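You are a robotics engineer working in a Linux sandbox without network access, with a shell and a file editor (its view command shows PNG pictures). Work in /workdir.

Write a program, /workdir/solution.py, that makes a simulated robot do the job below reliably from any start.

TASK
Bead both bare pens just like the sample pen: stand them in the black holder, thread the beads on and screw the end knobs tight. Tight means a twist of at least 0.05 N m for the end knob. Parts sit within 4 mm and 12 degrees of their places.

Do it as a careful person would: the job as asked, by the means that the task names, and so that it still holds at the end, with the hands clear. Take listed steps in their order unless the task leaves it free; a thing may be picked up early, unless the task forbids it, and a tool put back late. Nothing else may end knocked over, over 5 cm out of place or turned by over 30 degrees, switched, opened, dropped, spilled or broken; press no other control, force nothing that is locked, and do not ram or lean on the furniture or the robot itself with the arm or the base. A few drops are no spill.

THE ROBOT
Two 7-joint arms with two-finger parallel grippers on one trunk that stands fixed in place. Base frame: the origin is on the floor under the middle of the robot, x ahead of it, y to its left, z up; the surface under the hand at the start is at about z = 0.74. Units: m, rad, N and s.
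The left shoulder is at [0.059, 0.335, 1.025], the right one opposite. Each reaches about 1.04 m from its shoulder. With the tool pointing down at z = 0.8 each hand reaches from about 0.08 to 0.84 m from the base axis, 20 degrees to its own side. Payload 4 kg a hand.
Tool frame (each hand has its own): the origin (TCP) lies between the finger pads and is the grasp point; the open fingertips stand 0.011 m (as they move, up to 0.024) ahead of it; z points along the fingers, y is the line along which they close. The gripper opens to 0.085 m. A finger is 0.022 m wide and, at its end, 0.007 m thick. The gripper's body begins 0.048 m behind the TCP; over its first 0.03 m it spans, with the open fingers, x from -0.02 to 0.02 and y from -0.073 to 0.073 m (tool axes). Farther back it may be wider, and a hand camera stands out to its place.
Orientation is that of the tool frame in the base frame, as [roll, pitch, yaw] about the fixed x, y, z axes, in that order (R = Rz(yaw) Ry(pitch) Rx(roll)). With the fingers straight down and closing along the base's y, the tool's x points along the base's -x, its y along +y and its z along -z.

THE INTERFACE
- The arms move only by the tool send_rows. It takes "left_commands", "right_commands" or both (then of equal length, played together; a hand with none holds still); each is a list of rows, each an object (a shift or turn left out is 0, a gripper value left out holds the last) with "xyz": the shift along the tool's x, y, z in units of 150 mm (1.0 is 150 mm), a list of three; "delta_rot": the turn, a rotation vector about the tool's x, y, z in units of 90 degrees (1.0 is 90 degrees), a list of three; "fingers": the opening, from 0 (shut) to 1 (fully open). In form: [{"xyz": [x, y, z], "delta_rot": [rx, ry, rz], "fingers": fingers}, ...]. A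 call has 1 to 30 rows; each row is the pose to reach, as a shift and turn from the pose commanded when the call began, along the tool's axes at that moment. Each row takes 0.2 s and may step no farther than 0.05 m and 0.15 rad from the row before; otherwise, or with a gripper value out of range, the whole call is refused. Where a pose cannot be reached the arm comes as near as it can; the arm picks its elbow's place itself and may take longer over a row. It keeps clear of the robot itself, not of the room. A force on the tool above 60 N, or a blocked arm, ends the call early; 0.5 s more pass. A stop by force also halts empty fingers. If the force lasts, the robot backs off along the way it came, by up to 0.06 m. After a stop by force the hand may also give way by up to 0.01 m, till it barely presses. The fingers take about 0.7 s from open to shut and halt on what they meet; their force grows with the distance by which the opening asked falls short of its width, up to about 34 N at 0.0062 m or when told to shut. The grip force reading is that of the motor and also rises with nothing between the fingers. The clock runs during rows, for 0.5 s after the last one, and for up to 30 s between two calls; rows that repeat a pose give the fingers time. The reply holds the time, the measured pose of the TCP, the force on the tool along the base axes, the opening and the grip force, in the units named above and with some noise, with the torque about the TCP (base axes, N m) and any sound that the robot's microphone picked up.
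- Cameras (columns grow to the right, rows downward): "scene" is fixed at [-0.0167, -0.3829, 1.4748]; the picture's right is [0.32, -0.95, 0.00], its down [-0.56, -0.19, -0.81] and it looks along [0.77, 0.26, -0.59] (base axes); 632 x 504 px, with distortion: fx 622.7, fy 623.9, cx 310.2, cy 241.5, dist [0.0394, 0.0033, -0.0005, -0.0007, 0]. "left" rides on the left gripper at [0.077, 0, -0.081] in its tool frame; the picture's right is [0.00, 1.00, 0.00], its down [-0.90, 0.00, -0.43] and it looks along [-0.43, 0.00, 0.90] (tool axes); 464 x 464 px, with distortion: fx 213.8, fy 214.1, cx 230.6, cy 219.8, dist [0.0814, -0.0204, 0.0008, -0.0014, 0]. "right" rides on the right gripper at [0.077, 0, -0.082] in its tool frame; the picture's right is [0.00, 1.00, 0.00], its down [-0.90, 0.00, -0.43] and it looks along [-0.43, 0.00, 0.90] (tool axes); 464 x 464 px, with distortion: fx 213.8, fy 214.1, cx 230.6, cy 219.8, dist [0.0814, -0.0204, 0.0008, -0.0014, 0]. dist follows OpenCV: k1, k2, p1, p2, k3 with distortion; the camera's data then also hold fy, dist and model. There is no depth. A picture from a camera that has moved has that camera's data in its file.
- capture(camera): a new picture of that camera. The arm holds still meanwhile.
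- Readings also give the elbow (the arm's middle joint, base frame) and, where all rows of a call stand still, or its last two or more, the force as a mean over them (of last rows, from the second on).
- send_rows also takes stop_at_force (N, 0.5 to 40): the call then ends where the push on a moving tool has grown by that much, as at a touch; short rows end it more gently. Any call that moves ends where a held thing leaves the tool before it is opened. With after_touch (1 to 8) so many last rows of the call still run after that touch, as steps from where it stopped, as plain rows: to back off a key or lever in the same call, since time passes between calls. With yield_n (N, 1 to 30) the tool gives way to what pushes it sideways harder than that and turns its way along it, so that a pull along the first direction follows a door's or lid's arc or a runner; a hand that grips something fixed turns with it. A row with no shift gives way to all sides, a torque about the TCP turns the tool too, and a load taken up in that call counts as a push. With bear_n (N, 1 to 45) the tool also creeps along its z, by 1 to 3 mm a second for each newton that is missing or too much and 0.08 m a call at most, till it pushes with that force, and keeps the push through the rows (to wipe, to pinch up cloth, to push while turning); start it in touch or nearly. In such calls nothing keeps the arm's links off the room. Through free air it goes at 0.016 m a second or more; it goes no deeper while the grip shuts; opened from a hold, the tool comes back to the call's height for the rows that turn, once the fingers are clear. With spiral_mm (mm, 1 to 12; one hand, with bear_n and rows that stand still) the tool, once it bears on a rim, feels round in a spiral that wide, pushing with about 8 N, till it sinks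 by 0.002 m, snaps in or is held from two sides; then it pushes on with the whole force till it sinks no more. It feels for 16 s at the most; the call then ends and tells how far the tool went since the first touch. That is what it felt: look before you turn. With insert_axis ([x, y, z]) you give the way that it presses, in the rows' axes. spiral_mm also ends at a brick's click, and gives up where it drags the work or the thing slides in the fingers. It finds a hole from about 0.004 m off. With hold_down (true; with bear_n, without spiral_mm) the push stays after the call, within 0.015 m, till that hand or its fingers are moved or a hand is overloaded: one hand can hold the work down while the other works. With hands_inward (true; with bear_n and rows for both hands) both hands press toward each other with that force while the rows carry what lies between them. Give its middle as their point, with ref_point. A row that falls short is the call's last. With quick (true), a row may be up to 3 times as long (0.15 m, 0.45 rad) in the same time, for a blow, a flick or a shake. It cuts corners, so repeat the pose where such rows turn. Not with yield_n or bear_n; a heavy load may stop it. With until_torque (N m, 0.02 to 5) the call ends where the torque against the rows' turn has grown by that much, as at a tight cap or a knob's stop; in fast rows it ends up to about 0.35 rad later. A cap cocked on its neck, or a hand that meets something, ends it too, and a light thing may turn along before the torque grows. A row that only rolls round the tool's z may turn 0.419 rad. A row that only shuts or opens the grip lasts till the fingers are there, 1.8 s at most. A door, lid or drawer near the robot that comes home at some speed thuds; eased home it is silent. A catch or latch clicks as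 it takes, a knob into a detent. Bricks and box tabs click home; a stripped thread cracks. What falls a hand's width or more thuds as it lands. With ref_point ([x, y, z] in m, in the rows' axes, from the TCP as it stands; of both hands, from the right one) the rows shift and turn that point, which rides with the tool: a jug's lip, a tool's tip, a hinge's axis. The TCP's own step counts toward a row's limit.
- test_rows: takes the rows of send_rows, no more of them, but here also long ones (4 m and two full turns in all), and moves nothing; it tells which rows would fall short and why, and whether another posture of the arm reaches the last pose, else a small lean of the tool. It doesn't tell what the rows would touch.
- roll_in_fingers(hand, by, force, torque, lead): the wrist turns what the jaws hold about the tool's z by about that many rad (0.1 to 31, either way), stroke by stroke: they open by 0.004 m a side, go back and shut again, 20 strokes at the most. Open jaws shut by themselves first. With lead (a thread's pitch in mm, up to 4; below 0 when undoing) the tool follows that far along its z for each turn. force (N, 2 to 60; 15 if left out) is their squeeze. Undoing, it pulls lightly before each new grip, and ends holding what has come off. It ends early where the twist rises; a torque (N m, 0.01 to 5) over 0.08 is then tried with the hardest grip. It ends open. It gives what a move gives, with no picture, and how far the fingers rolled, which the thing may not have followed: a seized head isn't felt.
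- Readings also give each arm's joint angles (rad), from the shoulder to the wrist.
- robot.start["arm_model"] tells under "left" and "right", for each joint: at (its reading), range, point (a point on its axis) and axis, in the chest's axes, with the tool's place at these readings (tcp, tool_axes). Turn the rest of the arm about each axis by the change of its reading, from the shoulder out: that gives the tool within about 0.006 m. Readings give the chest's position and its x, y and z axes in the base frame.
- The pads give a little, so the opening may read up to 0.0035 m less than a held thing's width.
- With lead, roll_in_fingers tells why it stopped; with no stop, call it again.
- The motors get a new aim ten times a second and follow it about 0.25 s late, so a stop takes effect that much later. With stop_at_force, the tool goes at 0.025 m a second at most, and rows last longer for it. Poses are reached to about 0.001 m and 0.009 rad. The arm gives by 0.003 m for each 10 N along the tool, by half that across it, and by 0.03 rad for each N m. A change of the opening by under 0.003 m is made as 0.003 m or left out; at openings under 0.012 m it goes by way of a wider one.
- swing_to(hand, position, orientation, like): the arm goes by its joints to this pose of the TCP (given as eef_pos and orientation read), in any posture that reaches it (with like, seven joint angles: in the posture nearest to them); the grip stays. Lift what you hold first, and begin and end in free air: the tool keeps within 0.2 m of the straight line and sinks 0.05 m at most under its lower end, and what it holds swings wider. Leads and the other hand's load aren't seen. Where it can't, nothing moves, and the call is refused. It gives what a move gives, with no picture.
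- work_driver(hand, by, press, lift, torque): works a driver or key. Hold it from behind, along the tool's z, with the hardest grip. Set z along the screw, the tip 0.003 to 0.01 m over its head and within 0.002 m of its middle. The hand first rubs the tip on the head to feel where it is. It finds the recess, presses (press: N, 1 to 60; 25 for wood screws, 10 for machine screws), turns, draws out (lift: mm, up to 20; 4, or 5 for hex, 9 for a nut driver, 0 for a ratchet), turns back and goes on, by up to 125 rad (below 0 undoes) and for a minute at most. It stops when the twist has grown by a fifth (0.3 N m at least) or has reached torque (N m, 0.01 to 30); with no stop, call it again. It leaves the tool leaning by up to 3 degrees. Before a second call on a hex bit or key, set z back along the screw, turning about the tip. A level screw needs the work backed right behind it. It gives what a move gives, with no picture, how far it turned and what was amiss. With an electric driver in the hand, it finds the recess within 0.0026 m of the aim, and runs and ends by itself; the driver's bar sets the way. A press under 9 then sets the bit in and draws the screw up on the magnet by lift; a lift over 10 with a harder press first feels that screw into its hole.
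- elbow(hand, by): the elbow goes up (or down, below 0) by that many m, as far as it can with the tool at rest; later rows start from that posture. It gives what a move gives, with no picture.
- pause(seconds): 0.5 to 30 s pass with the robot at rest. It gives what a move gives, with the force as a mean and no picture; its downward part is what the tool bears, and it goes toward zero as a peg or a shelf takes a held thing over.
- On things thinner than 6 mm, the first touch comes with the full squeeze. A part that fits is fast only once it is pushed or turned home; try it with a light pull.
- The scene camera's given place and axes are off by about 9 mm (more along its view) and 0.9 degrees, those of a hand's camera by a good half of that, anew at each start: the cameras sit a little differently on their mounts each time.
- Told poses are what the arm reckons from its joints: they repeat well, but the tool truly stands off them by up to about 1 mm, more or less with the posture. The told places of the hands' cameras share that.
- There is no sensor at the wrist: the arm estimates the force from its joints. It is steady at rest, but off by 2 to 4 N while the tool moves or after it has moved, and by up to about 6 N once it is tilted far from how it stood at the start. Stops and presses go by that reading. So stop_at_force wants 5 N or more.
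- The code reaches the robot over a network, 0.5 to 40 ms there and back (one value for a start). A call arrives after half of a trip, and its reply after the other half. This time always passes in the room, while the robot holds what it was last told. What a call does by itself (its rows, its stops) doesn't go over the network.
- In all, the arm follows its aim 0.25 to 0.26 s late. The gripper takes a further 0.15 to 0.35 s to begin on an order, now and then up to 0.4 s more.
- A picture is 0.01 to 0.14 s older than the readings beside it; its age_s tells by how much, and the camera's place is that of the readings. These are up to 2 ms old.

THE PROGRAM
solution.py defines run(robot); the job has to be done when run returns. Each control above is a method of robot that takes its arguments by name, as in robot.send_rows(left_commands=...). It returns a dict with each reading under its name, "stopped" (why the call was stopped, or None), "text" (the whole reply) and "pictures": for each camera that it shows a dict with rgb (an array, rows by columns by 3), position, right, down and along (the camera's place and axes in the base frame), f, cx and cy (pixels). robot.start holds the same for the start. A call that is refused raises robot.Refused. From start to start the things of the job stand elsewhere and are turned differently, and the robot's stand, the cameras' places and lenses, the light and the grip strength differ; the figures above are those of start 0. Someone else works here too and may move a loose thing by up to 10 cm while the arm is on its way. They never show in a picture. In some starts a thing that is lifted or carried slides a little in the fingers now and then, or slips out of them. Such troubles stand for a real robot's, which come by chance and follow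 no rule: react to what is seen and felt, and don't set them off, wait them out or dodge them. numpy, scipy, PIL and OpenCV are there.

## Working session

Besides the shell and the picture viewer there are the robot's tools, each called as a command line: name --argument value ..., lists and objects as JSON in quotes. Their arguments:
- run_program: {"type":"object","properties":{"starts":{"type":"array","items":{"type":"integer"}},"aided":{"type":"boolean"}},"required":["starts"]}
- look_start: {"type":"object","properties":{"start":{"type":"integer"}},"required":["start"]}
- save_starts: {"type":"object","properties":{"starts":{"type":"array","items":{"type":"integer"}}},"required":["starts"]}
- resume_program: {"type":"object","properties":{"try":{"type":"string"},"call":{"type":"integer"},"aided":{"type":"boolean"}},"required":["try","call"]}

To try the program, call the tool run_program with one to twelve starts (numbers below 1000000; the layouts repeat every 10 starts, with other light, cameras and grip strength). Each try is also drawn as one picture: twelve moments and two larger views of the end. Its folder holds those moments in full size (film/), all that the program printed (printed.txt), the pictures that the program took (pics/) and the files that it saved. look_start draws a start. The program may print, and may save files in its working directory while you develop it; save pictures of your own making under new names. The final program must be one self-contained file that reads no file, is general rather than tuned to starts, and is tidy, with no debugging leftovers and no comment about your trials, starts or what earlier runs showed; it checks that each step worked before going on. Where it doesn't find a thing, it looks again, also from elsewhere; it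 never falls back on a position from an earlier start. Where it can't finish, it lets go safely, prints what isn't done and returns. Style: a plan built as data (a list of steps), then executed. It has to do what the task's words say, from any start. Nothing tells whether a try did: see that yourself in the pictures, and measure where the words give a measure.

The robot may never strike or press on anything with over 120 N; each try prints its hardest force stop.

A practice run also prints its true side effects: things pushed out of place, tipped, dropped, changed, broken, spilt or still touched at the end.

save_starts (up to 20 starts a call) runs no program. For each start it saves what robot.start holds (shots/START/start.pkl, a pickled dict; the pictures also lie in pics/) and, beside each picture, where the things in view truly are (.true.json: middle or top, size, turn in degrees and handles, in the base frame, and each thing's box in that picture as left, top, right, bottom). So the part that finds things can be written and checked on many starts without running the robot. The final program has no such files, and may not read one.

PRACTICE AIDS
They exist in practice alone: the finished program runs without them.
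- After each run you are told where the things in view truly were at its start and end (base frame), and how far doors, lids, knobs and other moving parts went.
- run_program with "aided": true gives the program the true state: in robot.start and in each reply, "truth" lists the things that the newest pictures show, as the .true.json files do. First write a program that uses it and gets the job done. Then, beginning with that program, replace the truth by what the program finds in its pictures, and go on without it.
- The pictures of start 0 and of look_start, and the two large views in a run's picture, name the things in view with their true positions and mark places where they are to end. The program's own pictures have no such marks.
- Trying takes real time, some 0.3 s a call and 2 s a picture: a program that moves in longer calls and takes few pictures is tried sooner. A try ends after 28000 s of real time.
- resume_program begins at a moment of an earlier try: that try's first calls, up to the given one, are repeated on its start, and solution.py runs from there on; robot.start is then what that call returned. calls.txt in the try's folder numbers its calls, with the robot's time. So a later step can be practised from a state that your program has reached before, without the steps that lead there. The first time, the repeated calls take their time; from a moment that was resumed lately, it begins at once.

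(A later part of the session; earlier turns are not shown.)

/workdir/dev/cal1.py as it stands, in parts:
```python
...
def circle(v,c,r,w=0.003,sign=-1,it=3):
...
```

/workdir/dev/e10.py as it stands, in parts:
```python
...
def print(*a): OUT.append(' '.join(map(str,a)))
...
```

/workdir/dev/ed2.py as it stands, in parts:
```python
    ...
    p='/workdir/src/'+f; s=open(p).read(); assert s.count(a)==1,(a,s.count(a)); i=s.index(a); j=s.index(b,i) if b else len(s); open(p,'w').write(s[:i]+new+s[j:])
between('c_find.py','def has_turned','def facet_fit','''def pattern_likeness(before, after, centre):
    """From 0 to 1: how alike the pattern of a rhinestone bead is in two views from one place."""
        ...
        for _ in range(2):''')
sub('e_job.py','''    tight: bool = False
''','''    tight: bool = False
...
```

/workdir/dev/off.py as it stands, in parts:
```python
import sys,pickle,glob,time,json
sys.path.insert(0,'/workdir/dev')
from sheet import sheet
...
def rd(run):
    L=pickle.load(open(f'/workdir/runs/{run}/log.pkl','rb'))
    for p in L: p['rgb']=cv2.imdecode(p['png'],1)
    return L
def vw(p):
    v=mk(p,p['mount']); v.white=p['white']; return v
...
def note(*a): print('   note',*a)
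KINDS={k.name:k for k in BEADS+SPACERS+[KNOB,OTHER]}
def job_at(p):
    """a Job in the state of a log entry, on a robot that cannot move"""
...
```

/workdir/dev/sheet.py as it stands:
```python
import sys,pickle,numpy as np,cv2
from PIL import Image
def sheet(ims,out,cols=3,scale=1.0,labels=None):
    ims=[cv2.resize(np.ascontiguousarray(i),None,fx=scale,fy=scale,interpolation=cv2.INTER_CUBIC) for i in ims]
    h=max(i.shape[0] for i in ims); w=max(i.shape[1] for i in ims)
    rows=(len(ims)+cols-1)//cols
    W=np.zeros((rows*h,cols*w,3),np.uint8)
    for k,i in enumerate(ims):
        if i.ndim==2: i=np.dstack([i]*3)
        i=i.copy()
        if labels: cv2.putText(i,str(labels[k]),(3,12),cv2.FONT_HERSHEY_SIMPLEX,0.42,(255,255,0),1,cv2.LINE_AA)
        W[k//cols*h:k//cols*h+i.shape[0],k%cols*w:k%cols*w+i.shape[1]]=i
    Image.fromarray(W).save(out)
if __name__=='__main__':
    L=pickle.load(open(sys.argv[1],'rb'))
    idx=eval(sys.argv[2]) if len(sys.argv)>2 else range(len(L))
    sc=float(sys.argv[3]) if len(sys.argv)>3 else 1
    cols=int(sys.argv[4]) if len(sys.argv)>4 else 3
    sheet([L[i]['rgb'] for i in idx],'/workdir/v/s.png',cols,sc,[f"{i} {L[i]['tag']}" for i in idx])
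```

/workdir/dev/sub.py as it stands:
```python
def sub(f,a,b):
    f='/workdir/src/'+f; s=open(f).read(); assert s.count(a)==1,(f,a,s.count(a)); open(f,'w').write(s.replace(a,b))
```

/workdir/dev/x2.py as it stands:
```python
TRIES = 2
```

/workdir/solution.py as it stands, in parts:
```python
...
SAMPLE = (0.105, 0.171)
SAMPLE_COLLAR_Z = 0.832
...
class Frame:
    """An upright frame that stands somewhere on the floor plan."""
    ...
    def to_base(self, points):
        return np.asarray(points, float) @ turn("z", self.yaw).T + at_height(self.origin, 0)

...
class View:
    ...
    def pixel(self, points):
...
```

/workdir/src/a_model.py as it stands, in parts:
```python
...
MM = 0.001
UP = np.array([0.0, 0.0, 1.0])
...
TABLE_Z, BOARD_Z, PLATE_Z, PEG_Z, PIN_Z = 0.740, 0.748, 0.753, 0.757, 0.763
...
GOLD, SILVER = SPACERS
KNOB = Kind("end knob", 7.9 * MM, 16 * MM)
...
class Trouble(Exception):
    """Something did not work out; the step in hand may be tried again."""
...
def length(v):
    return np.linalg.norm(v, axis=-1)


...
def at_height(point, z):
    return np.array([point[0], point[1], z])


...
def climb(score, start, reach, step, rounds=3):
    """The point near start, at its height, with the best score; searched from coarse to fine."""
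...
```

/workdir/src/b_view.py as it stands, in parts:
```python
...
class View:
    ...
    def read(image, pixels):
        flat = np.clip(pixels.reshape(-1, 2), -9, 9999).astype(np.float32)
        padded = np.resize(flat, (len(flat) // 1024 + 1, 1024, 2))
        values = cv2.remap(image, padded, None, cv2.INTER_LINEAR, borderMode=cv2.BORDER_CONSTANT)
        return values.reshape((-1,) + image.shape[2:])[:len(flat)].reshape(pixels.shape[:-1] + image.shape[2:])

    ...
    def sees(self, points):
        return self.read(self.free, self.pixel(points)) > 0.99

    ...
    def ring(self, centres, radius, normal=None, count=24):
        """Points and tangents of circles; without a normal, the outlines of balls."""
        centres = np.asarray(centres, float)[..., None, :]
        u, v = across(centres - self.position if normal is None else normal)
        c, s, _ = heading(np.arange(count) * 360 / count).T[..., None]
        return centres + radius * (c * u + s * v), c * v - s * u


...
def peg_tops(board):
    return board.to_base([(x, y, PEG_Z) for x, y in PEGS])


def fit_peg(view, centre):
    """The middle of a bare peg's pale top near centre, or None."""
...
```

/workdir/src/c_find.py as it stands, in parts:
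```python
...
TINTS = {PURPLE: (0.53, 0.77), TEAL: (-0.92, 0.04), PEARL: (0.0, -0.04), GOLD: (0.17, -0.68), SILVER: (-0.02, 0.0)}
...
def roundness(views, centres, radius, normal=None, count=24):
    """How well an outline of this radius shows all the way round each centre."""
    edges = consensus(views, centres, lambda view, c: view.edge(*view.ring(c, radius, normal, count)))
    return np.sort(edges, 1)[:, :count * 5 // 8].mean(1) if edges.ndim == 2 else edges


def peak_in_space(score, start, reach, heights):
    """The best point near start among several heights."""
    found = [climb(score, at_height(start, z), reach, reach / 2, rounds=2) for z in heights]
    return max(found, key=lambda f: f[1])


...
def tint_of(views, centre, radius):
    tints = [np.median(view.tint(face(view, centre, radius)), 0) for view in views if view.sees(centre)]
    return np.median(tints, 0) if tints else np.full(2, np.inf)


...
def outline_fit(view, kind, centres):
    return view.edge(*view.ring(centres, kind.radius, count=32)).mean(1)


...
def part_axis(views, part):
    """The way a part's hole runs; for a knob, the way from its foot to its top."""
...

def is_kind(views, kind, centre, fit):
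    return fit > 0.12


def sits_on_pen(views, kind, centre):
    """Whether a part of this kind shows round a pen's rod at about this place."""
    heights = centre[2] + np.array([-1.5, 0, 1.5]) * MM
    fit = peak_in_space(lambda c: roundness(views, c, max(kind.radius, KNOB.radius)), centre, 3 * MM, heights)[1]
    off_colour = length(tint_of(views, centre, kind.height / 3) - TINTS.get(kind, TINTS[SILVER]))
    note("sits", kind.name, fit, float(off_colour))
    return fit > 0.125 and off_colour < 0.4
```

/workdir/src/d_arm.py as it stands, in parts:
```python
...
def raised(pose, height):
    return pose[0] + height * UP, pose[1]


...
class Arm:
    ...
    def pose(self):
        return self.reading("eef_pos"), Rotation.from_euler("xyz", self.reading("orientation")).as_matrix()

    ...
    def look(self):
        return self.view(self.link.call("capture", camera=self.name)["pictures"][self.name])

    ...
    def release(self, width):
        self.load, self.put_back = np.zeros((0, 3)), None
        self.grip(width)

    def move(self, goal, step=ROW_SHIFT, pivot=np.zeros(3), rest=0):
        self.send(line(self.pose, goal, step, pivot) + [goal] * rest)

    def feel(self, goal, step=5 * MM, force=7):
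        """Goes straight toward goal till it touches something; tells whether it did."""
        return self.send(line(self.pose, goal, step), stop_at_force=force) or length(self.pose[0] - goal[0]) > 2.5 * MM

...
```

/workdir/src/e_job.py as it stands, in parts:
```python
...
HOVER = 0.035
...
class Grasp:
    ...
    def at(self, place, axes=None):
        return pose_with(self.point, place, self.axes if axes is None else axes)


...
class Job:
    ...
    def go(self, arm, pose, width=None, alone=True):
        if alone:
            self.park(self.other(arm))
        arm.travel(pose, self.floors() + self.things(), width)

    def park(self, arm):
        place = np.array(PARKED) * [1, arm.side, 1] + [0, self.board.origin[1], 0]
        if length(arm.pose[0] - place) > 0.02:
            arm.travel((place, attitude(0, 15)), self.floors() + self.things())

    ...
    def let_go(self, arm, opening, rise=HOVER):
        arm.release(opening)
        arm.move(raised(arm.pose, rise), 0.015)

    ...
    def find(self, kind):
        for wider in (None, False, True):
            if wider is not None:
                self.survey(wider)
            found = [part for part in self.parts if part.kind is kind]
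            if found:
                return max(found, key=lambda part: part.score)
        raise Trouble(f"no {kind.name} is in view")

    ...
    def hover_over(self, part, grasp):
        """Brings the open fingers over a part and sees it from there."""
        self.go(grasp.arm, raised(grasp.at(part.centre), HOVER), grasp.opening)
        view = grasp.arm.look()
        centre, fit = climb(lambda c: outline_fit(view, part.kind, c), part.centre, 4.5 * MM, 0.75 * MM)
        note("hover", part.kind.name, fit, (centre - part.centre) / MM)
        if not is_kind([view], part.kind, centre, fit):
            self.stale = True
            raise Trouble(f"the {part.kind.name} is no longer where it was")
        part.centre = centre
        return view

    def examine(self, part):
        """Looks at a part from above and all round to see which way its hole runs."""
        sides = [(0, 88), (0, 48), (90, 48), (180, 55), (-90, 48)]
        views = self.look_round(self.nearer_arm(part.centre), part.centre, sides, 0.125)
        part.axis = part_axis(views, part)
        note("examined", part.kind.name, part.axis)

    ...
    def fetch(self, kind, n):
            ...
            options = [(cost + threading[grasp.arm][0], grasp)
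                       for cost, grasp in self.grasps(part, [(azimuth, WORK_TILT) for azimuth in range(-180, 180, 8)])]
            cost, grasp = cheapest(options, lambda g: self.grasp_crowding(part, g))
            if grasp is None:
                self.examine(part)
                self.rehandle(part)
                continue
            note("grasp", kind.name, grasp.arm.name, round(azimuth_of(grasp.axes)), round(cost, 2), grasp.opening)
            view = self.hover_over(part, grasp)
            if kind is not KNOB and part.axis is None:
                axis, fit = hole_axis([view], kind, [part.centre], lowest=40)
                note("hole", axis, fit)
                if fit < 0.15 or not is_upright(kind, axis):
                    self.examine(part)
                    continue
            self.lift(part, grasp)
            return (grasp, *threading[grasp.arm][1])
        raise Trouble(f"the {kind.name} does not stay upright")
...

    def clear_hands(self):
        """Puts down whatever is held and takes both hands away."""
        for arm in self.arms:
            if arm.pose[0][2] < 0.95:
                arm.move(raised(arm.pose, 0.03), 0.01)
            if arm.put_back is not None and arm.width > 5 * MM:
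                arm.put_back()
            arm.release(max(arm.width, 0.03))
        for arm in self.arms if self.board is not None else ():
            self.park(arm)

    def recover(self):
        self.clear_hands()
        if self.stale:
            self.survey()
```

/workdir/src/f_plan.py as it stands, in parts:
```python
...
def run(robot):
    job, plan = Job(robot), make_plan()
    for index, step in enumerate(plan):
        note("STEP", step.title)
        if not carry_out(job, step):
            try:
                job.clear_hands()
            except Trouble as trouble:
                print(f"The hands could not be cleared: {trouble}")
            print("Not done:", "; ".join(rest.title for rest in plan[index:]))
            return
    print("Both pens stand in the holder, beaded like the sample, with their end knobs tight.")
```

```bash
cd /workdir; grep -n "knob" runs/024_start0/notes.txt | cut -c1-170| head -20; cat > dev/ed3.py <<'EOF'
import sys,re; sys.path.insert(0,'/workdir/dev')
from sub import sub, between
between('c_find.py','def is_kind','def sits_on_pen','''def is_there(view, board, kind, centre):
    """Whether a close view bears out that a part of this kind lies at centre."""
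    if any(length((peg - centre)[:2]) < 7 * MM and fit_peg(view, peg) is not None for peg in peg_tops(board)):
        return False
    if kind is not GOLD and length(tint_of([view], centre, kind.radius) - TINTS.get(kind, TINTS[SILVER])) > 0.35:
        return False
    return outline_fit(view, kind, centre[None])[0] > 0.24


''')
sub('e_job.py','''        if not is_kind([view], part.kind, centre, fit):
            self.stale = True
            raise Trouble(f"the {part.kind.name} is no longer where it was")
        part.centre = centre
        return view
''','''        if not is_there(view, self.board, part.kind, centre):
            self.give_up(part)
        part.centre = centre
        return view

    def give_up(self, part):
        self.false_alarms.append((part.kind, part.centre))
        self.stale = True
        raise Trouble(f"the {part.kind.name} is no longer where it was")
''')
sub('e_job.py','''        part.axis = part_axis(views, part)
        note("examined", part.kind.name, part.axis)''','''        centre, fit = peak_in_space(lambda c: roundness(views, c, max(part.kind.radius, KNOB.radius)), part.centre, 3 * MM, [part.centre[2]])
        note("examine", fit, (centre - part.centre) / MM)
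        if fit < 0.1:
            self.give_up(part)
        part.centre = centre
        part.axis = part_axis(views, part)
        note("examined", part.kind.name, part.axis)''')
sub('e_job.py','''        self.go(grasp.arm, raised(grasp.at(part.centre), HOVER), grasp.opening)
        grasp.arm.look()
''','''        self.hover_over(part, grasp)
''')
sub('e_job.py','''        raise Trouble(f"no {kind.name} is in view")''','''        self.false_alarms, self.stale = [], True
        raise Trouble(f"no {kind.name} is in view")''')
between('e_job.py','    def clear_hands','    def recover','''    def clear_hands(self):
        """Puts back whatever is held and takes both hands away."""
        for arm in self.arms:
            if arm.put_back is None or arm.width < 5 * MM:
                arm.release(max(arm.width, 0.026))
            if arm.pose[0][2] < 0.95:
                arm.move(raised(arm.pose, 0.03), 0.01)
            if arm.put_back is not None:
                arm.put_back()
        for arm in self.arms if self.board is not None else ():
            self.park(arm)

    def abandon(self):
        """Clears the hands; what cannot be put back is lowered till it touches and let go there."""
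        try:
            self.clear_hands()
        except Trouble:
            for arm in self.arms:
                if arm.put_back is not None:
                    arm.feel((at_height(arm.pose[0], TABLE_Z), arm.pose[1]))
                    self.let_go(arm, 0.03, 0.1)

''')
sub('f_plan.py','job.clear_hands()','job.abandon()')
EOF
cat >> dev/sub.py <<'EOF'
def between(f,a,b,new):
    p='/workdir/src/'+f; s=open(p).read(); assert s.count(a)==1,(a,s.count(a)); i=s.index(a); j=s.index(b,i) if b else len(s); open(p,'w').write(s[:i]+new+s[j:])
EOF
python3 dev/ed3.py; echo "TRIES = 3" > dev/x2.py; ./build.sh dev/x2.py
cat > dev/t30.py <<'EOF'
exec(open('/workdir/dev/off.py').read())
import re
for run in ('023_start0','024_start0','024_start9'):
  L=rd(run); N=open(f'/workdir/runs/{run}/notes.txt').read(); o=[]
  for m in re.finditer(r'#(\d+) hover (\w+ \w+) (\S+)',N):
    p=L[int(m[1])-1]; kind=KINDS[m[2]]; v=vw(p); j=job_at(p)
    c0=min((q for q in j.parts if q.kind is kind),key=lambda q: length(q.centre-v.pose[0])).centre
    c,fit=climb(lambda c: outline_fit(v,kind,c),c0,4.5*MM,.75*MM)
    T=[q.centre for q in j.parts]
    bare=[g+kind.height/2*UP for g in peg_tops(j.board) if min(length((g-t)[:2]) for t in T)>.015 and length(g-v.position)<.2 and v.sees(v.ring(g,.012)[0]).all()]
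    f=[is_there(v,j.board,kind,climb(lambda c: outline_fit(v,kind,c),g,4.5*MM,.75*MM)[0]) for g in bare]
    o.append((bool(is_there(v,j.board,kind,c)),int(sum(f)),len(f)))
  print(o)
EOF
python3 dev/t30.py
```

```text
107: 560.6 #129 STEP put the end knob on pen 1
108: 590.0 #134 examined end knob [0. 0. 1.]
109: 590.0 #134 grasp end knob left -44 0.02 0.0238
110: 595.0 #135 hover end knob 0.445 [0.25 0.33 0.  ]
113: 622.9 #140 knob 4.2 False [-1.86 -3.11  7.35] [-1.4 -0.7  4.3]
116: 643.6 #145 knob 0 True [ 0.62 -0.08  7.15] [ 0.3 -0.6  0.3]
118: 651.8 #148 sits end knob 0.0154 [-0.17 -0.06] 0.0284
119: 651.8 #148 STEP screw the end knob of pen 1 tight
122: 670.4 #150 knob on pen 1.34 [ 3.42 -2.    2.  ]
123: 688.6 #150 TROUBLE the knob is not between the fingers carry_out/call/screw_tight/turn_knob
126: 703.8 #152 knob on pen 1.28 [ 3.75 -1.58  2.  ]
127: 722.7 #152 TROUBLE the knob is not between the fingers carry_out/call/screw_tight/turn_knob
2115 solution.py
[(True, 0, 1), (True, 0, 2), (True, 0, 3), (True, 0, 2), (True, 0, 1), (True, 0, 1), (True, 0, 1), (True, 0, 1), (True, 0, 1), (True, 0, 1), (True, 0, 3)]
[(True, 0, 1), (True, 0, 1), (True, 0, 3), (True, 0, 2), (True, 0, 1), (True, 0, 1), (True, 0, 1), (True, 0, 1), (True, 0, 3), (True, 0, 3), (True, 0, 2)]
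[(True, 0, 2), (True, 0, 1), (True, 0, 1), (True, 0, 2), (True, 0, 1), (True, 0, 0), (True, 0, 0), (True, 0, 3), (True, 0, 2), (True, 0, 0), (True, 0, 0), (True, 0, 0)]
```

run_program --starts '[0,1,2,3,4,5,6,7,8,9]' --aided true

```text
start 0: the program ran to its end; ended at 1327 s after 813 calls; force stops 0; side effects: none; picture: runs/025_start0/film.png
truly, at the start (base frame, m): pen holder middle [0.83, -0.025, 0.77], turned 100.0 degrees; bare pen middle [0.621, -0.008, 0.772], turned -2.0 degrees; purple rhinestone bead middle [0.765, 0.101, 0.756], turned 57.0 degrees; silver spacer middle [0.741, 0.217, 0.761], turned 178.0 degrees; pearl bead middle [0.653, -0.175, 0.761], turned 165.0 degrees; gold spacer middle [0.625, 0.122, 0.761], turned 178.0 degrees; teal rhinestone bead middle [0.611, -0.325, 0.748], turned 110.0 degrees; bare pen middle [0.675, -0.009, 0.772], turned -2.0 degrees; purple rhinestone bead middle [0.616, 0.296, 0.748], turned -53.0 degrees; silver spacer middle [0.727, -0.239, 0.761], turned 178.0 degrees; pearl bead middle [0.722, 0.088, 0.756], turned 131.0 degrees; gold spacer middle [0.671, -0.237, 0.761], turned 178.0 degrees; teal rhinestone bead middle [0.698, 0.177, 0.761], turned 93.0 degrees; end knob middle [0.687, -0.14, 0.761], turned 134.0 degrees; end knob middle [0.546, 0.083, 0.748], turned -150.0 degrees; pink rhinestone bead middle [0.684, 0.218, 0.765], turned 178.0 degrees
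truly, at the end (base frame, m): pen holder middle [0.828, -0.025, 0.77], turned 100.0 degrees; bare pen middle [0.834, -0.065, 0.829], turned -71.0 degrees; purple rhinestone bead middle [0.82, 0.016, 0.84], turned -24.0 degrees; silver spacer middle [0.833, -0.065, 0.852], turned 135.0 degrees; pearl bead middle [0.819, 0.016, 0.865], turned 93.0 degrees; gold spacer middle [0.832, -0.065, 0.877], turned 138.0 degrees; teal rhinestone bead middle [0.82, 0.017, 0.889], turned 10.0 degrees; bare pen middle [0.82, 0.015, 0.829], turned -64.0 degrees; purple rhinestone bead middle [0.833, -0.065, 0.84], turned -82.0 degrees; silver spacer middle [0.82, 0.016, 0.852], turned 91.0 degrees; pearl bead middle [0.832, -0.065, 0.864], turned 27.0 degrees; gold spacer middle [0.82, 0.016, 0.877], turned 96.0 degrees; teal rhinestone bead middle [0.832, -0.066, 0.889], turned 21.0 degrees; end knob middle [0.819, 0.016, 0.905], turned 19.0 degrees; end knob middle [0.832, -0.066, 0.905], turned 111.0 degrees; pink rhinestone bead middle [0.684, 0.219, 0.765], turned 178.0 degrees
The sample reads, from the collar up: purple bead, silver spacer, pearl bead, gold spacer, teal bead
look both pens over: the beads on the pen cannot be told apart
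look both pens over: the beads on the pen cannot be told apart
look both pens over: the beads on the pen cannot be told apart
Not done: look both pens over
real 2752

start 1: the program ran to its end; ended at 112 s after 66 calls; force stops 0; side effects: none; picture: runs/025_start1/film.png
truly, at the start (base frame, m): pen holder middle [0.777, -0.057, 0.77], turned -72.0 degrees; bare pen middle [0.599, -0.083, 0.772], turned 0.0 degrees; purple rhinestone bead middle [0.604, 0.131, 0.761], turned -125.0 degrees; silver spacer middle [0.714, 0.145, 0.761], turned 180.0 degrees; pearl bead middle [0.544, -0.248, 0.748], turned -14.0 degrees; gold spacer middle [0.6, 0.047, 0.761], turned 180.0 degrees; teal rhinestone bead middle [0.62, -0.283, 0.761], turned -122.0 degrees; bare pen middle [0.654, -0.083, 0.772], turned 0.0 degrees; purple rhinestone bead middle [0.576, 0.17, 0.756], turned -117.0 degrees; silver spacer middle [0.712, -0.311, 0.761], turned 180.0 degrees; pearl bead middle [0.662, 0.082, 0.761], turned -87.0 degrees; gold spacer middle [0.655, -0.311, 0.761], turned 180.0 degrees; teal rhinestone bead middle [0.515, -0.015, 0.749], turned 96.0 degrees; end knob middle [0.826, -0.245, 0.756], turned 35.0 degrees; end knob middle [0.55, 0.084, 0.748], turned 172.0 degrees; pink rhinestone bead middle [0.657, 0.145, 0.765], turned 180.0 degrees
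truly, at the end (base frame, m): pen holder middle [0.777, -0.057, 0.77], turned -72.0 degrees; bare pen middle [0.599, -0.083, 0.772], turned 0.0 degrees; purple rhinestone bead middle [0.604, 0.131, 0.761], turned -125.0 degrees; silver spacer middle [0.714, 0.145, 0.761], turned 180.0 degrees; pearl bead middle [0.544, -0.248, 0.748], turned -14.0 degrees; gold spacer middle [0.6, 0.047, 0.761], turned 180.0 degrees; teal rhinestone bead middle [0.62, -0.283, 0.761], turned -122.0 degrees; bare pen middle [0.654, -0.083, 0.772], turned 0.0 degrees; purple rhinestone bead middle [0.576, 0.17, 0.756], turned -117.0 degrees; silver spacer middle [0.712, -0.311, 0.761], turned 180.0 degrees; pearl bead middle [0.662, 0.082, 0.761], turned -87.0 degrees; gold spacer middle [0.655, -0.311, 0.761], turned 180.0 degrees; teal rhinestone bead middle [0.515, -0.015, 0.749], turned 96.0 degrees; end knob middle [0.826, -0.245, 0.756], turned 35.0 degrees; end knob middle [0.55, 0.084, 0.748], turned 172.0 degrees; pink rhinestone bead middle [0.657, 0.145, 0.765], turned 180.0 degrees
read the sample pen: the beads on the pen cannot be told apart
read the sample pen: the beads on the pen cannot be told apart
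read the sample pen: the beads on the pen cannot be told apart
Not done: read the sample pen; see that the holder stands firm; stand pen 1 in the holder; stand pen 2 in the holder; thread part 1 onto pen 1; thread part 2 onto pen 1; thread part 3 onto pen 1; thread part 4 onto pen 1; thread part 5 onto pen 1; thread part 1 onto pen 2; thread part 2 onto pen 2; thread part 3 onto pen 2; thread part 4 onto pen 2; thread part 5 onto pen 2; put the end knob on pen 1; screw the end knob of pen 1 tight; put the end knob on pen 2; screw the end knob of pen 2 tight; look both pens over
real 105

start 2: the program ran to its end; ended at 1460 s after 899 calls; force stops 0; side effects: none; picture: runs/025_start2/film.png
truly, at the start (base frame, m): pen holder middle [0.83, -0.041, 0.77], turned 2.0 degrees; bare pen middle [0.595, -0.025, 0.772], turned 0.0 degrees; purple rhinestone bead middle [0.691, 0.131, 0.761], turned -88.0 degrees; silver spacer middle [0.709, 0.203, 0.761], turned 180.0 degrees; pearl bead middle [0.61, -0.314, 0.748], turned 144.0 degrees; gold spacer middle [0.595, 0.105, 0.761], turned 180.0 degrees; teal rhinestone bead middle [0.633, -0.152, 0.761], turned -102.0 degrees; bare pen middle [0.65, -0.025, 0.772], turned 0.0 degrees; purple rhinestone bead middle [0.661, 0.32, 0.748], turned -6.0 degrees; silver spacer middle [0.709, -0.253, 0.761], turned 180.0 degrees; pearl bead middle [0.621, 0.101, 0.762], turned 107.0 degrees; gold spacer middle [0.652, -0.253, 0.761], turned 180.0 degrees; teal rhinestone bead middle [0.678, 0.056, 0.756], turned 23.0 degrees; end knob middle [0.771, -0.204, 0.756], turned 52.0 degrees; end knob middle [0.538, 0.211, 0.748], turned 2.0 degrees; black rhinestone bead middle [0.595, -0.155, 0.765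], turned 180.0 degrees
truly, at the end (base frame, m): pen holder middle [0.791, -0.039, 0.77], turned 3.0 degrees; bare pen middle [0.749, -0.04, 0.829], turned -47.0 degrees; purple rhinestone bead middle [0.83, -0.037, 0.84], turned -156.0 degrees; silver spacer middle [0.748, -0.04, 0.852], turned 84.0 degrees; pearl bead middle [0.83, -0.037, 0.865], turned 32.0 degrees; gold spacer middle [0.748, -0.04, 0.877], turned 95.0 degrees; teal rhinestone bead middle [0.83, -0.037, 0.889], turned 179.0 degrees; bare pen middle [0.83, -0.038, 0.829], turned -23.0 degrees; purple rhinestone bead middle [0.748, -0.04, 0.84], turned -113.0 degrees; silver spacer middle [0.831, -0.037, 0.852], turned 75.0 degrees; pearl bead middle [0.748, -0.04, 0.864], turned -46.0 degrees; gold spacer middle [0.83, -0.037, 0.877], turned 91.0 degrees; teal rhinestone bead middle [0.747, -0.039, 0.889], turned -148.0 degrees; end knob middle [0.83, -0.038, 0.905], turned -125.0 degrees; end knob middle [0.747, -0.039, 0.905], turned -18.0 degrees; pink rhinestone bead middle [0.651, 0.203, 0.765], turned 180.0 degrees
The sample reads, from the collar up: purple bead, silver spacer, pearl bead, gold spacer, teal bead
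thread part 1 onto pen 1: the purple bead is no longer where it was
thread part 3 onto pen 1: the pearl bead is no longer where it was
thread part 3 onto pen 1: the right arm fell short of its goal
Both pens stand in the holder, beaded like the sample, with their end knobs tight.
real 2643

start 3: the program ran to its end; ended at 458 s after 323 calls; force stops 0; side effects: none; picture: runs/025_start3/film.png
truly, at the start (base frame, m): pen holder middle [0.754, 0.042, 0.77], turned 73.0 degrees; bare pen middle [0.586, 0.024, 0.772], turned -3.0 degrees; purple rhinestone bead middle [0.631, 0.202, 0.761], turned -169.0 degrees; silver spacer middle [0.711, 0.247, 0.761], turned 177.0 degrees; pearl bead middle [0.535, -0.223, 0.756], turned 64.0 degrees; gold spacer middle [0.592, 0.154, 0.761], turned 177.0 degrees; teal rhinestone bead middle [0.68, -0.293, 0.748], turned -161.0 degrees; bare pen middle [0.641, 0.022, 0.772], turned -3.0 degrees; purple rhinestone bead middle [0.544, 0.285, 0.748], turned 78.0 degrees; silver spacer middle [0.689, -0.209, 0.761], turned 177.0 degrees; pearl bead middle [0.661, 0.176, 0.762], turned -9.0 degrees; gold spacer middle [0.632, -0.206, 0.761], turned 177.0 degrees; teal rhinestone bead middle [0.709, 0.198, 0.765], turned 177.0 degrees; end knob middle [0.664, -0.084, 0.756], turned 13.0 degrees; end knob middle [0.507, 0.077, 0.748], turned -89.0 degrees; black rhinestone bead middle [0.58, -0.105, 0.765], turned 177.0 degrees
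truly, at the end (base frame, m): pen holder middle [0.754, 0.042, 0.77], turned 73.0 degrees; bare pen middle [0.741, 0.003, 0.829], turned 29.0 degrees; purple rhinestone bead middle [0.631, 0.203, 0.761], turned -169.0 degrees; silver spacer middle [0.74, 0.002, 0.852], turned 163.0 degrees; pearl bead middle [0.535, -0.223, 0.756], turned 64.0 degrees; gold spacer middle [0.739, 0.002, 0.877], turned 162.0 degrees; teal rhinestone bead middle [0.694, -0.364, 0.749], turned 13.0 degrees; bare pen middle [0.766, 0.081, 0.829], turned -30.0 degrees; purple rhinestone bead middle [0.74, 0.002, 0.84], turned 82.0 degrees; silver spacer middle [0.689, -0.209, 0.761], turned 177.0 degrees; pearl bead middle [0.74, 0.001, 0.865], turned -79.0 degrees; gold spacer middle [0.632, -0.206, 0.761], turned 177.0 degrees; teal rhinestone bead middle [0.709, 0.198, 0.765], turned 177.0 degrees; end knob middle [0.664, -0.084, 0.756], turned 14.0 degrees; end knob middle [0.507, 0.077, 0.748], turned -89.0 degrees; pink rhinestone bead middle [0.655, 0.251, 0.765], turned 176.0 degrees
The sample reads, from the collar up: purple bead, silver spacer, pearl bead, gold spacer, teal bead
thread part 5 onto pen 1: the teal bead is no longer where it was
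thread part 5 onto pen 1: the right arm stopped: stopped in row 5 (right hand): the held thing left the tool; the commanded pose is now the measured one
thread part 5 onto pen 1: the left arm fell short of its goal
Not done: thread part 5 onto pen 1; thread part 1 onto pen 2; thread part 2 onto pen 2; thread part 3 onto pen 2; thread part 4 onto pen 2; thread part 5 onto pen 2; put the end knob on pen 1; screw the end knob of pen 1 tight; put the end knob on pen 2; screw the end knob of pen 2 tight; look both pens over
real 428

start 4: the program ran to its end; ended at 1383 s after 838 calls; force stops 0; side effects: none; picture: runs/025_start4/film.png
truly, at the start (base frame, m): pen holder middle [0.806, -0.051, 0.77], turned -107.0 degrees; bare pen middle [0.601, -0.041, 0.772], turned 0.0 degrees; purple rhinestone bead middle [0.664, 0.12, 0.762], turned 150.0 degrees; silver spacer middle [0.714, 0.188, 0.761], turned -180.0 degrees; pearl bead middle [0.658, -0.35, 0.748], turned 142.0 degrees; gold spacer middle [0.601, 0.089, 0.761], turned -180.0 degrees; teal rhinestone bead middle [0.546, -0.218, 0.748], turned -19.0 degrees; bare pen middle [0.656, -0.041, 0.772], turned 0.0 degrees; purple rhinestone bead middle [0.582, 0.264, 0.748], turned 159.0 degrees; silver spacer middle [0.716, -0.268, 0.761], turned -180.0 degrees; pearl bead middle [0.712, 0.045, 0.756], turned 63.0 degrees; gold spacer middle [0.659, -0.268, 0.761], turned -180.0 degrees; teal rhinestone bead middle [0.679, 0.135, 0.761], turned -75.0 degrees; end knob middle [0.774, -0.191, 0.756], turned 78.0 degrees; end knob middle [0.544, 0.19, 0.748], turned 137.0 degrees; black rhinestone bead middle [0.602, -0.171, 0.765], turned -180.0 degrees
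truly, at the end (base frame, m): pen holder middle [0.807, -0.049, 0.77], turned -106.0 degrees; bare pen middle [0.796, -0.088, 0.829], turned -107.0 degrees; purple rhinestone bead middle [0.817, -0.01, 0.84], turned -52.0 degrees; silver spacer middle [0.797, -0.088, 0.852], turned 110.0 degrees; pearl bead middle [0.817, -0.009, 0.865], turned 45.0 degrees; gold spacer middle [0.817, -0.009, 0.877], turned 94.0 degrees; teal rhinestone bead middle [0.797, -0.089, 0.889], turned -57.0 degrees; bare pen middle [0.818, -0.01, 0.829], turned -73.0 degrees; purple rhinestone bead middle [0.797, -0.088, 0.84], turned 87.0 degrees; silver spacer middle [0.817, -0.009, 0.852], turned 70.0 degrees; pearl bead middle [0.797, -0.089, 0.865], turned -9.0 degrees; gold spacer middle [0.797, -0.089, 0.877], turned 124.0 degrees; teal rhinestone bead middle [0.817, -0.008, 0.889], turned -176.0 degrees; end knob middle [0.817, -0.009, 0.905], turned -10.0 degrees; end knob middle [0.797, -0.089, 0.905], turned -11.0 degrees; pink rhinestone bead middle [0.657, 0.188, 0.765], turned -180.0 degrees
The sample reads, from the collar up: purple bead, silver spacer, pearl bead, gold spacer, teal bead
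look both pens over: pen 2 does not look like the sample
look both pens over: pen 2 does not look like the sample
look both pens over: pen 2 does not look like the sample
Not done: look both pens over
real 2774

start 5: the program ran to its end; ended at 418 s after 292 calls; force stops 0; side effects: none; picture: runs/025_start5/film.png
truly, at the start (base frame, m): pen holder middle [0.813, -0.1, 0.77], turned 172.0 degrees; bare pen middle [0.589, -0.093, 0.772], turned -10.0 degrees; purple rhinestone bead middle [0.671, 0.05, 0.761], turned 52.0 degrees; silver spacer middle [0.74, 0.112, 0.761], turned 170.0 degrees; pearl bead middle [0.491, -0.287, 0.749], turned -105.0 degrees; gold spacer middle [0.611, 0.035, 0.761], turned 170.0 degrees; teal rhinestone bead middle [0.601, -0.3, 0.762], turned 127.0 degrees; bare pen middle [0.643, -0.102, 0.772], turned -10.0 degrees; purple rhinestone bead middle [0.626, 0.203, 0.748], turned -104.0 degrees; silver spacer middle [0.662, -0.337, 0.761], turned 170.0 degrees; pearl bead middle [0.622, 0.113, 0.762], turned 169.0 degrees; gold spacer middle [0.605, -0.327, 0.761], turned 170.0 degrees; teal rhinestone bead middle [0.716, 0.049, 0.761], turned -171.0 degrees; end knob middle [0.772, -0.214, 0.756], turned -99.0 degrees; end knob middle [0.55, 0.077, 0.748], turned 127.0 degrees; black rhinestone bead middle [0.566, -0.221, 0.765], turned 170.0 degrees
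truly, at the end (base frame, m): pen holder middle [0.775, -0.096, 0.77], turned 171.0 degrees; bare pen middle [0.736, -0.092, 0.829], turned 17.0 degrees; purple rhinestone bead middle [0.671, 0.05, 0.761], turned 52.0 degrees; silver spacer middle [0.74, 0.112, 0.761], turned 170.0 degrees; pearl bead middle [0.491, -0.287, 0.749], turned -105.0 degrees; gold spacer middle [0.611, 0.035, 0.761], turned 170.0 degrees; teal rhinestone bead middle [0.601, -0.3, 0.762], turned 127.0 degrees; bare pen middle [0.815, -0.103, 0.829], turned 60.0 degrees; purple rhinestone bead middle [0.735, -0.093, 0.84], turned -121.0 degrees; silver spacer middle [0.735, -0.093, 0.852], turned 178.0 degrees; pearl bead middle [0.622, 0.113, 0.762], turned 169.0 degrees; gold spacer middle [0.605, -0.327, 0.761], turned 170.0 degrees; teal rhinestone bead middle [0.716, 0.049, 0.761], turned -171.0 degrees; end knob middle [0.772, -0.215, 0.756], turned -99.0 degrees; end knob middle [0.55, 0.077, 0.748], turned 127.0 degrees; pink rhinestone bead middle [0.684, 0.122, 0.765], turned 170.0 degrees
truly, parts that move: door lever turns from 0 (shut) to 40 (open) degrees: -0 at the start, -0 to -0 on the way, -0 at the end
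The sample reads, from the collar up: purple bead, silver spacer, pearl bead, gold spacer, teal bead
thread part 3 onto pen 1: the left elbow would meet the wall
thread part 3 onto pen 1: the left elbow would meet the wall
thread part 3 onto pen 1: the left elbow would meet the wall
Not done: thread part 3 onto pen 1; thread part 4 onto pen 1; thread part 5 onto pen 1; thread part 1 onto pen 2; thread part 2 onto pen 2; thread part 3 onto pen 2; thread part 4 onto pen 2; thread part 5 onto pen 2; put the end knob on pen 1; screw the end knob of pen 1 tight; put the end knob on pen 2; screw the end knob of pen 2 tight; look both pens over
real 379

start 6: the program ran to its end; ended at 1316 s after 782 calls; force stops 0; side effects: none; picture: runs/025_start6/film.png
truly, at the start (base frame, m): pen holder middle [0.812, 0.113, 0.77], turned -170.0 degrees; bare pen middle [0.586, 0.066, 0.772], turned -2.0 degrees; purple rhinestone bead middle [0.688, 0.153, 0.756], turned -176.0 degrees; silver spacer middle [0.707, 0.29, 0.761], turned 178.0 degrees; pearl bead middle [0.621, -0.038, 0.756], turned 152.0 degrees; gold spacer middle [0.59, 0.196, 0.761], turned 178.0 degrees; teal rhinestone bead middle [0.676, -0.232, 0.748], turned -44.0 degrees; bare pen middle [0.641, 0.064, 0.772], turned -2.0 degrees; purple rhinestone bead middle [0.608, 0.358, 0.748], turned 121.0 degrees; silver spacer middle [0.692, -0.166, 0.761], turned 178.0 degrees; pearl bead middle [0.647, 0.194, 0.765], turned 178.0 degrees; gold spacer middle [0.635, -0.164, 0.761], turned 178.0 degrees; teal rhinestone bead middle [0.685, 0.236, 0.761], turned -75.0 degrees; end knob middle [0.785, -0.037, 0.756], turned -3.0 degrees; end knob middle [0.535, 0.132, 0.748], turned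 22.0 degrees; pink rhinestone bead middle [0.65, 0.292, 0.765], turned 178.0 degrees
truly, at the end (base frame, m): pen holder middle [0.774, 0.115, 0.77], turned -173.0 degrees; bare pen middle [0.736, 0.111, 0.829], turned -154.0 degrees; purple rhinestone bead middle [0.816, 0.121, 0.84], turned 105.0 degrees; silver spacer middle [0.737, 0.111, 0.852], turned 49.0 degrees; pearl bead middle [0.737, 0.111, 0.865], turned 92.0 degrees; gold spacer middle [0.817, 0.121, 0.877], turned 46.0 degrees; teal rhinestone bead middle [0.738, 0.112, 0.889], turned -151.0 degrees; bare pen middle [0.816, 0.121, 0.829], turned -73.0 degrees; purple rhinestone bead middle [0.737, 0.111, 0.84], turned -22.0 degrees; silver spacer middle [0.816, 0.12, 0.852], turned 46.0 degrees; pearl bead middle [0.817, 0.121, 0.865], turned 62.0 degrees; gold spacer middle [0.738, 0.112, 0.877], turned 78.0 degrees; teal rhinestone bead middle [0.817, 0.121, 0.889], turned 123.0 degrees; end knob middle [0.817, 0.121, 0.905], turned -168.0 degrees; end knob middle [0.738, 0.112, 0.905], turned -155.0 degrees; pink rhinestone bead middle [0.649, 0.292, 0.765], turned 178.0 degrees
The sample reads, from the collar up: purple bead, silver spacer, pearl bead, gold spacer, teal bead
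Both pens stand in the holder, beaded like the sample, with their end knobs tight.
real 2362

start 7: the program ran to its end; ended at 1386 s after 816 calls; force stops 0; side effects: none; picture: runs/025_start7/film.png
truly, at the start (base frame, m): pen holder middle [0.802, -0.049, 0.77], turned -179.0 degrees; bare pen middle [0.611, -0.081, 0.772], turned 2.0 degrees; purple rhinestone bead middle [0.726, -0.016, 0.757], turned -176.0 degrees; silver spacer middle [0.716, 0.151, 0.761], turned -178.0 degrees; pearl bead middle [0.577, -0.19, 0.756], turned 178.0 degrees; gold spacer middle [0.606, 0.049, 0.761], turned -178.0 degrees; teal rhinestone bead middle [0.539, -0.265, 0.748], turned 82.0 degrees; bare pen middle [0.666, -0.079, 0.772], turned 2.0 degrees; purple rhinestone bead middle [0.597, 0.271, 0.748], turned 4.0 degrees; silver spacer middle [0.735, -0.305, 0.761], turned -178.0 degrees; pearl bead middle [0.648, 0.015, 0.757], turned 0.0 degrees; gold spacer middle [0.678, -0.307, 0.761], turned -178.0 degrees; teal rhinestone bead middle [0.672, 0.079, 0.761], turned 31.0 degrees; end knob middle [0.693, -0.207, 0.761], turned 52.0 degrees; end knob middle [0.543, 0.029, 0.748], turned 157.0 degrees; pink rhinestone bead middle [0.659, 0.149, 0.765], turned -178.0 degrees
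truly, at the end (base frame, m): pen holder middle [0.79, -0.049, 0.77], turned -178.0 degrees; bare pen middle [0.75, -0.049, 0.829], turned -77.0 degrees; purple rhinestone bead middle [0.83, -0.046, 0.84], turned -24.0 degrees; silver spacer middle [0.83, -0.046, 0.852], turned 132.0 degrees; bare pen middle [0.83, -0.047, 0.829], turned 17.0 degrees; purple rhinestone bead middle [0.75, -0.048, 0.84], turned -125.0 degrees; silver spacer middle [0.749, -0.048, 0.852], turned 111.0 degrees; pearl bead middle [0.75, -0.047, 0.865], turned 151.0 degrees; teal rhinestone bead middle [0.829, -0.045, 0.889], turned -36.0 degrees; end knob middle [0.829, -0.045, 0.905], turned 54.0 degrees; pink rhinestone bead middle [0.658, 0.149, 0.765], turned -178.0 degrees; bead peg plate middle [0.66, 0.1, 0.755], turned -88.0 degrees; black rhinestone bead middle [0.616, -0.211, 0.765], turned -178.0 degrees; bead peg plate middle [0.675, -0.258, 0.755], turned -88.0 degrees; blue rhinestone bead middle [0.73, -0.207, 0.765], turned -178.0 degrees; sample stand middle [0.799, 0.097, 0.769], turned -88.0 degrees
The sample reads, from the collar up: purple bead, silver spacer, pearl bead, gold spacer, teal bead
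Both pens stand in the holder, beaded like the sample, with their end knobs tight.
real 2510

start 8: the program ran to its end; ended at 1079 s after 711 calls; force stops 0; side effects: none; picture: runs/025_start8/film.png
truly, at the start (base frame, m): pen holder middle [0.794, -0.075, 0.77], turned 102.0 degrees; bare pen middle [0.595, -0.075, 0.772], turned 0.0 degrees; purple rhinestone bead middle [0.707, -0.032, 0.756], turned 135.0 degrees; silver spacer middle [0.709, 0.153, 0.761], turned 180.0 degrees; pearl bead middle [0.615, -0.357, 0.748], turned -177.0 degrees; gold spacer middle [0.595, 0.055, 0.761], turned 180.0 degrees; teal rhinestone bead middle [0.573, -0.346, 0.748], turned 131.0 degrees; bare pen middle [0.65, -0.075, 0.772], turned 0.0 degrees; purple rhinestone bead middle [0.604, 0.205, 0.748], turned -93.0 degrees; silver spacer middle [0.709, -0.303, 0.761], turned 180.0 degrees; pearl bead middle [0.631, 0.048, 0.761], turned -92.0 degrees; gold spacer middle [0.652, -0.303, 0.761], turned 180.0 degrees; teal rhinestone bead middle [0.687, 0.066, 0.761], turned -94.0 degrees; end knob middle [0.703, -0.265, 0.761], turned -118.0 degrees; end knob middle [0.569, 0.111, 0.756], turned 159.0 degrees; black rhinestone bead middle [0.595, -0.205, 0.765], turned 180.0 degrees
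truly, at the end (base frame, m): pen holder middle [0.793, -0.077, 0.77], turned 102.0 degrees; bare pen middle [0.803, -0.116, 0.829], turned -40.0 degrees; purple rhinestone bead middle [0.782, -0.039, 0.84], turned 139.0 degrees; pearl bead middle [0.781, -0.04, 0.865], turned 141.0 degrees; gold spacer middle [0.78, -0.039, 0.877], turned -176.0 degrees; teal rhinestone bead middle [0.805, -0.115, 0.889], turned -157.0 degrees; bare pen middle [0.783, -0.039, 0.829], turned 29.0 degrees; purple rhinestone bead middle [0.803, -0.116, 0.84], turned -72.0 degrees; silver spacer middle [0.781, -0.039, 0.852], turned -174.0 degrees; teal rhinestone bead middle [0.78, -0.04, 0.889], turned -107.0 degrees; end knob middle [0.701, -0.266, 0.761], turned -112.0 degrees; end knob middle [0.805, -0.114, 0.905], turned 13.0 degrees; pink rhinestone bead middle [0.652, 0.152, 0.765], turned 180.0 degrees; bead peg plate middle [0.652, -0.255, 0.755], turned -90.0 degrees; bead peg plate middle [0.652, 0.103, 0.755], turned -90.0 degrees; black rhinestone bead middle [0.595, -0.206, 0.765], turned 180.0 degrees
The sample reads, from the collar up: purple bead, silver spacer, pearl bead, gold spacer, teal bead
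put the end knob on pen 1: the left arm fell short of its goal
put the end knob on pen 1: the left arm fell short of its goal
put the end knob on pen 2: the end knob cannot be grasped where it lies
put the end knob on pen 2: the end knob cannot be grasped where it lies
put the end knob on pen 2: the end knob cannot be grasped where it lies
Not done: put the end knob on pen 2; screw the end knob of pen 2 tight; look both pens over
real 1771

start 9: the program ran to its end; ended at 1419 s after 859 calls; force stops 0; side effects: none; picture: runs/025_start9/film.png
truly, at the start (base frame, m): pen holder middle [0.812, 0.082, 0.77], turned 42.0 degrees; bare pen middle [0.595, 0.075, 0.772], turned 0.0 degrees; purple rhinestone bead middle [0.699, 0.19, 0.761], turned 102.0 degrees; silver spacer middle [0.709, 0.303, 0.761], turned 180.0 degrees; pearl bead middle [0.535, -0.047, 0.748], turned -91.0 degrees; gold spacer middle [0.595, 0.205, 0.761], turned 180.0 degrees; teal rhinestone bead middle [0.66, -0.239, 0.748], turned -151.0 degrees; bare pen middle [0.65, 0.075, 0.772], turned 0.0 degrees; purple rhinestone bead middle [0.554, 0.368, 0.748], turned -80.0 degrees; silver spacer middle [0.709, -0.153, 0.761], turned 180.0 degrees; pearl bead middle [0.652, 0.205, 0.765], turned 180.0 degrees; gold spacer middle [0.652, -0.153, 0.761], turned 180.0 degrees; teal rhinestone bead middle [0.709, 0.254, 0.765], turned 180.0 degrees; end knob middle [0.814, -0.049, 0.756], turned 23.0 degrees; end knob middle [0.537, 0.297, 0.748], turned 127.0 degrees; black rhinestone bead middle [0.595, -0.055, 0.765], turned 180.0 degrees
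truly, at the end (base frame, m): pen holder middle [0.788, 0.08, 0.77], turned 39.0 degrees; bare pen middle [0.759, 0.056, 0.829], turned -72.0 degrees; purple rhinestone bead middle [0.817, 0.106, 0.84], turned 109.0 degrees; silver spacer middle [0.759, 0.056, 0.852], turned 34.0 degrees; pearl bead middle [0.817, 0.107, 0.864], turned -150.0 degrees; gold spacer middle [0.76, 0.057, 0.877], turned 44.0 degrees; teal rhinestone bead middle [0.761, 0.058, 0.889], turned 111.0 degrees; bare pen middle [0.818, 0.106, 0.829], turned -88.0 degrees; purple rhinestone bead middle [0.759, 0.056, 0.84], turned 150.0 degrees; silver spacer middle [0.817, 0.106, 0.852], turned 146.0 degrees; pearl bead middle [0.76, 0.057, 0.865], turned 45.0 degrees; gold spacer middle [0.817, 0.107, 0.877], turned 141.0 degrees; teal rhinestone bead middle [0.816, 0.107, 0.889], turned 117.0 degrees; end knob middle [0.816, 0.107, 0.905], turned -102.0 degrees; end knob middle [0.761, 0.057, 0.905], turned -59.0 degrees; pink rhinestone bead middle [0.652, 0.303, 0.765], turned 180.0 degrees
The sample reads, from the collar up: purple bead, silver spacer, pearl bead, gold spacer, teal bead
put the end knob on pen 1: the end knob is no longer where it was
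look both pens over: pen 1 does not look like the sample
look both pens over: pen 1 does not look like the sample
look both pens over: the beads on the pen cannot be told apart
Not done: look both pens over
real 2629
```

```bash
cd /workdir
for s in 0 1 2 3 4 5 6 7 8 9; do echo "== $s"; grep -E "TROUBLE|HEARD|STOPPED|rehandle|examined|entry True|Traceback" runs/025_start$s/notes.txt | grep -v "examined end knob \[0. 0. 1.\]" | cut -c1-190; done
```

```text
== 0
1295.5 #255 TROUBLE the beads on the pen cannot be told apart carry_out/call/inspect/read_order
1307.6 #257 TROUBLE the beads on the pen cannot be told apart carry_out/call/inspect/read_order
1319.7 #259 TROUBLE the beads on the pen cannot be told apart carry_out/call/inspect/read_order
== 1
  75.8 #22 TROUBLE the beads on the pen cannot be told apart carry_out/call/read_sample/read_order
  90.2 #24 TROUBLE the beads on the pen cannot be told apart carry_out/call/read_sample/read_order
 104.8 #26 TROUBLE the beads on the pen cannot be told apart carry_out/call/read_sample/read_order
== 2
 194.5 #43 TROUBLE the purple bead is no longer where it was carry_out/call/thread/fetch/hover_over/give_up
 337.0 #81 examined pearl bead [0.92 0.14 0.37]
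 337.0 #81 rehandle left 8.63 -15 (55, np.float64(0.008344370340377102), array([ 0.8, -0. , -0.6]))
 360.4 #83 TROUBLE the pearl bead is no longer where it was carry_out/call/thread/fetch/hover_over/give_up
 398.3 #95 TROUBLE the right arm fell short of its goal carry_out/recover/survey/tour/go/travel
== 3
 278.7 #63 examined pearl bead [0.48 0.86 0.17]
 278.7 #63 rehandle left 60.9 -35 (45, np.float64(0.008570491321727776), array([ 0.71, -0.  , -0.71]))
 377.4 #83 TROUBLE the teal bead is no longer where it was carry_out/call/thread/fetch/hover_over/give_up
 432.8 #98 STOPPED stopped in row 5 (right hand): the held thing left the tool; the commanded pose is now the measured one
 432.8 #98 TROUBLE the right arm stopped: stopped in row 5 (right hand): the held thing left the tool; the commanded pose is now the measured one carry_out/call/thread/bring_over_rod/go/trav
 452.9 #103 TROUBLE the left arm fell short of its goal carry_out/recover/survey/tour/go/travel
== 4
 381.8 #90 examined purple bead [-0.25 -0.86  0.44]
 381.8 #90 rehandle left 73.7 55 (-10, 0, array([-0.16, -0.  , -0.99]))
1339.9 #257 TROUBLE pen 2 does not look like the sample carry_out/call/inspect
1357.7 #261 TROUBLE pen 2 does not look like the sample carry_out/call/inspect
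1375.5 #265 TROUBLE pen 2 does not look like the sample carry_out/call/inspect
== 5
 338.0 #81 entry True [ 0.82 -0.38  4.32] [-0.4 -1.6 -0.1]
 380.1 #91 TROUBLE the left elbow would meet the wall carry_out/call/thread/fetch/examine/look_round/<genexpr>/look_from/go/travel/send/rows_clear_of_wall
 396.2 #93 TROUBLE the left elbow would meet the wall carry_out/call/thread/fetch/examine/look_round/<genexpr>/look_from/go/travel/send/rows_clear_of_wall
 411.9 #95 TROUBLE the left elbow would meet the wall carry_out/call/thread/fetch/examine/look_round/<genexpr>/look_from/go/travel/send/rows_clear_of_wall
== 6
== 7
 297.8 #66 examined pearl bead [0.08 0.98 0.17]
 297.8 #66 rehandle left 85.3 -35 (45, np.float64(0.008570491321727776), array([ 0.71,  0.  , -0.71]))
 455.8 #99 examined purple bead [0.08 0.98 0.17]
 455.8 #99 rehandle left 97.3 -45 (35, np.float64(0.006815872248743919), array([ 0.56,  0.2 , -0.8 ]))
== 8
 322.9 #72 examined gold spacer [ 0.13 -0.04  0.99]
 652.9 #153 TROUBLE the left arm fell short of its goal carry_out/call/put_on_knob/fetch/examine/look_round/<genexpr>/look_from/go/travel
 658.1 #153 TROUBLE the left arm fell short of its goal carry_out/recover/clear_hands/park/travel
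1066.6 #224 examined end knob [-0.94  0.33  0.1 ]
1066.6 #224 TROUBLE the end knob cannot be grasped where it lies carry_out/call/put_on_knob/fetch/rehandle
1074.3 #224 TROUBLE the end knob cannot be grasped where it lies carry_out/call/put_on_knob/fetch/rehandle
1076.8 #224 TROUBLE the end knob cannot be grasped where it lies carry_out/call/put_on_knob/fetch/rehandle
== 9
 614.8 #137 TROUBLE the end knob is no longer where it was carry_out/call/put_on_knob/fetch/examine/give_up
1384.8 #269 TROUBLE pen 1 does not look like the sample carry_out/call/inspect
1396.8 #271 TROUBLE pen 1 does not look like the sample carry_out/call/inspect
1411.8 #275 TROUBLE the beads on the pen cannot be told apart carry_out/call/inspect/read_order
```

```bash
cd /workdir; ls -l --time-style=full-iso solution.py runs/025_start*/notes.txt | awk '{print $6,$7,$9}'; cat > dev/t31.py <<'EOF'
exec(open('/workdir/dev/off.py').read())
ims=[];lab=[]
for s in range(10):
    L=rd(f'025_start{s}')
    for i,p in enumerate(L):
        if 'read_sample' in p['tag'] and i<22:
            v=vw(p); b=Frame(*p['board']); c=b.to_base([*SAMPLE,SAMPLE_COLLAR_Z])
            x,y=v.pixel(c+.04*UP).astype(int); im=v.rgb.astype(np.uint8).copy()
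            for z in (8,20,32,44,56):
                q=v.pixel(c+z*MM*UP); cv2.circle(im,tuple(np.round(q).astype(int)),1,(255,0,0),-1)
            ims.append(cv2.getRectSubPix(im,(70,130),(float(x),float(y)))); lab.append(s)
sheet(ims,'/workdir/v/s.png',10,2.2,lab)
EOF
python3 dev/t31.py
```

```text
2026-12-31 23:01:34.812317171 runs/025_start0/notes.txt
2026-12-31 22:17:48.894614720 runs/025_start1/notes.txt
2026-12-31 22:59:45.595102793 runs/025_start2/notes.txt
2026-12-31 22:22:50.715924609 runs/025_start3/notes.txt
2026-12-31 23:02:08.004327632 runs/025_start4/notes.txt
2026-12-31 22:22:13.494967837 runs/025_start5/notes.txt
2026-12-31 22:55:27.524851597 runs/025_start6/notes.txt
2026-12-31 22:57:44.279192171 runs/025_start7/notes.txt
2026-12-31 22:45:13.289022131 runs/025_start8/notes.txt
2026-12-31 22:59:43.274723073 runs/025_start9/notes.txt
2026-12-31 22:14:56.661017489 solution.py
```

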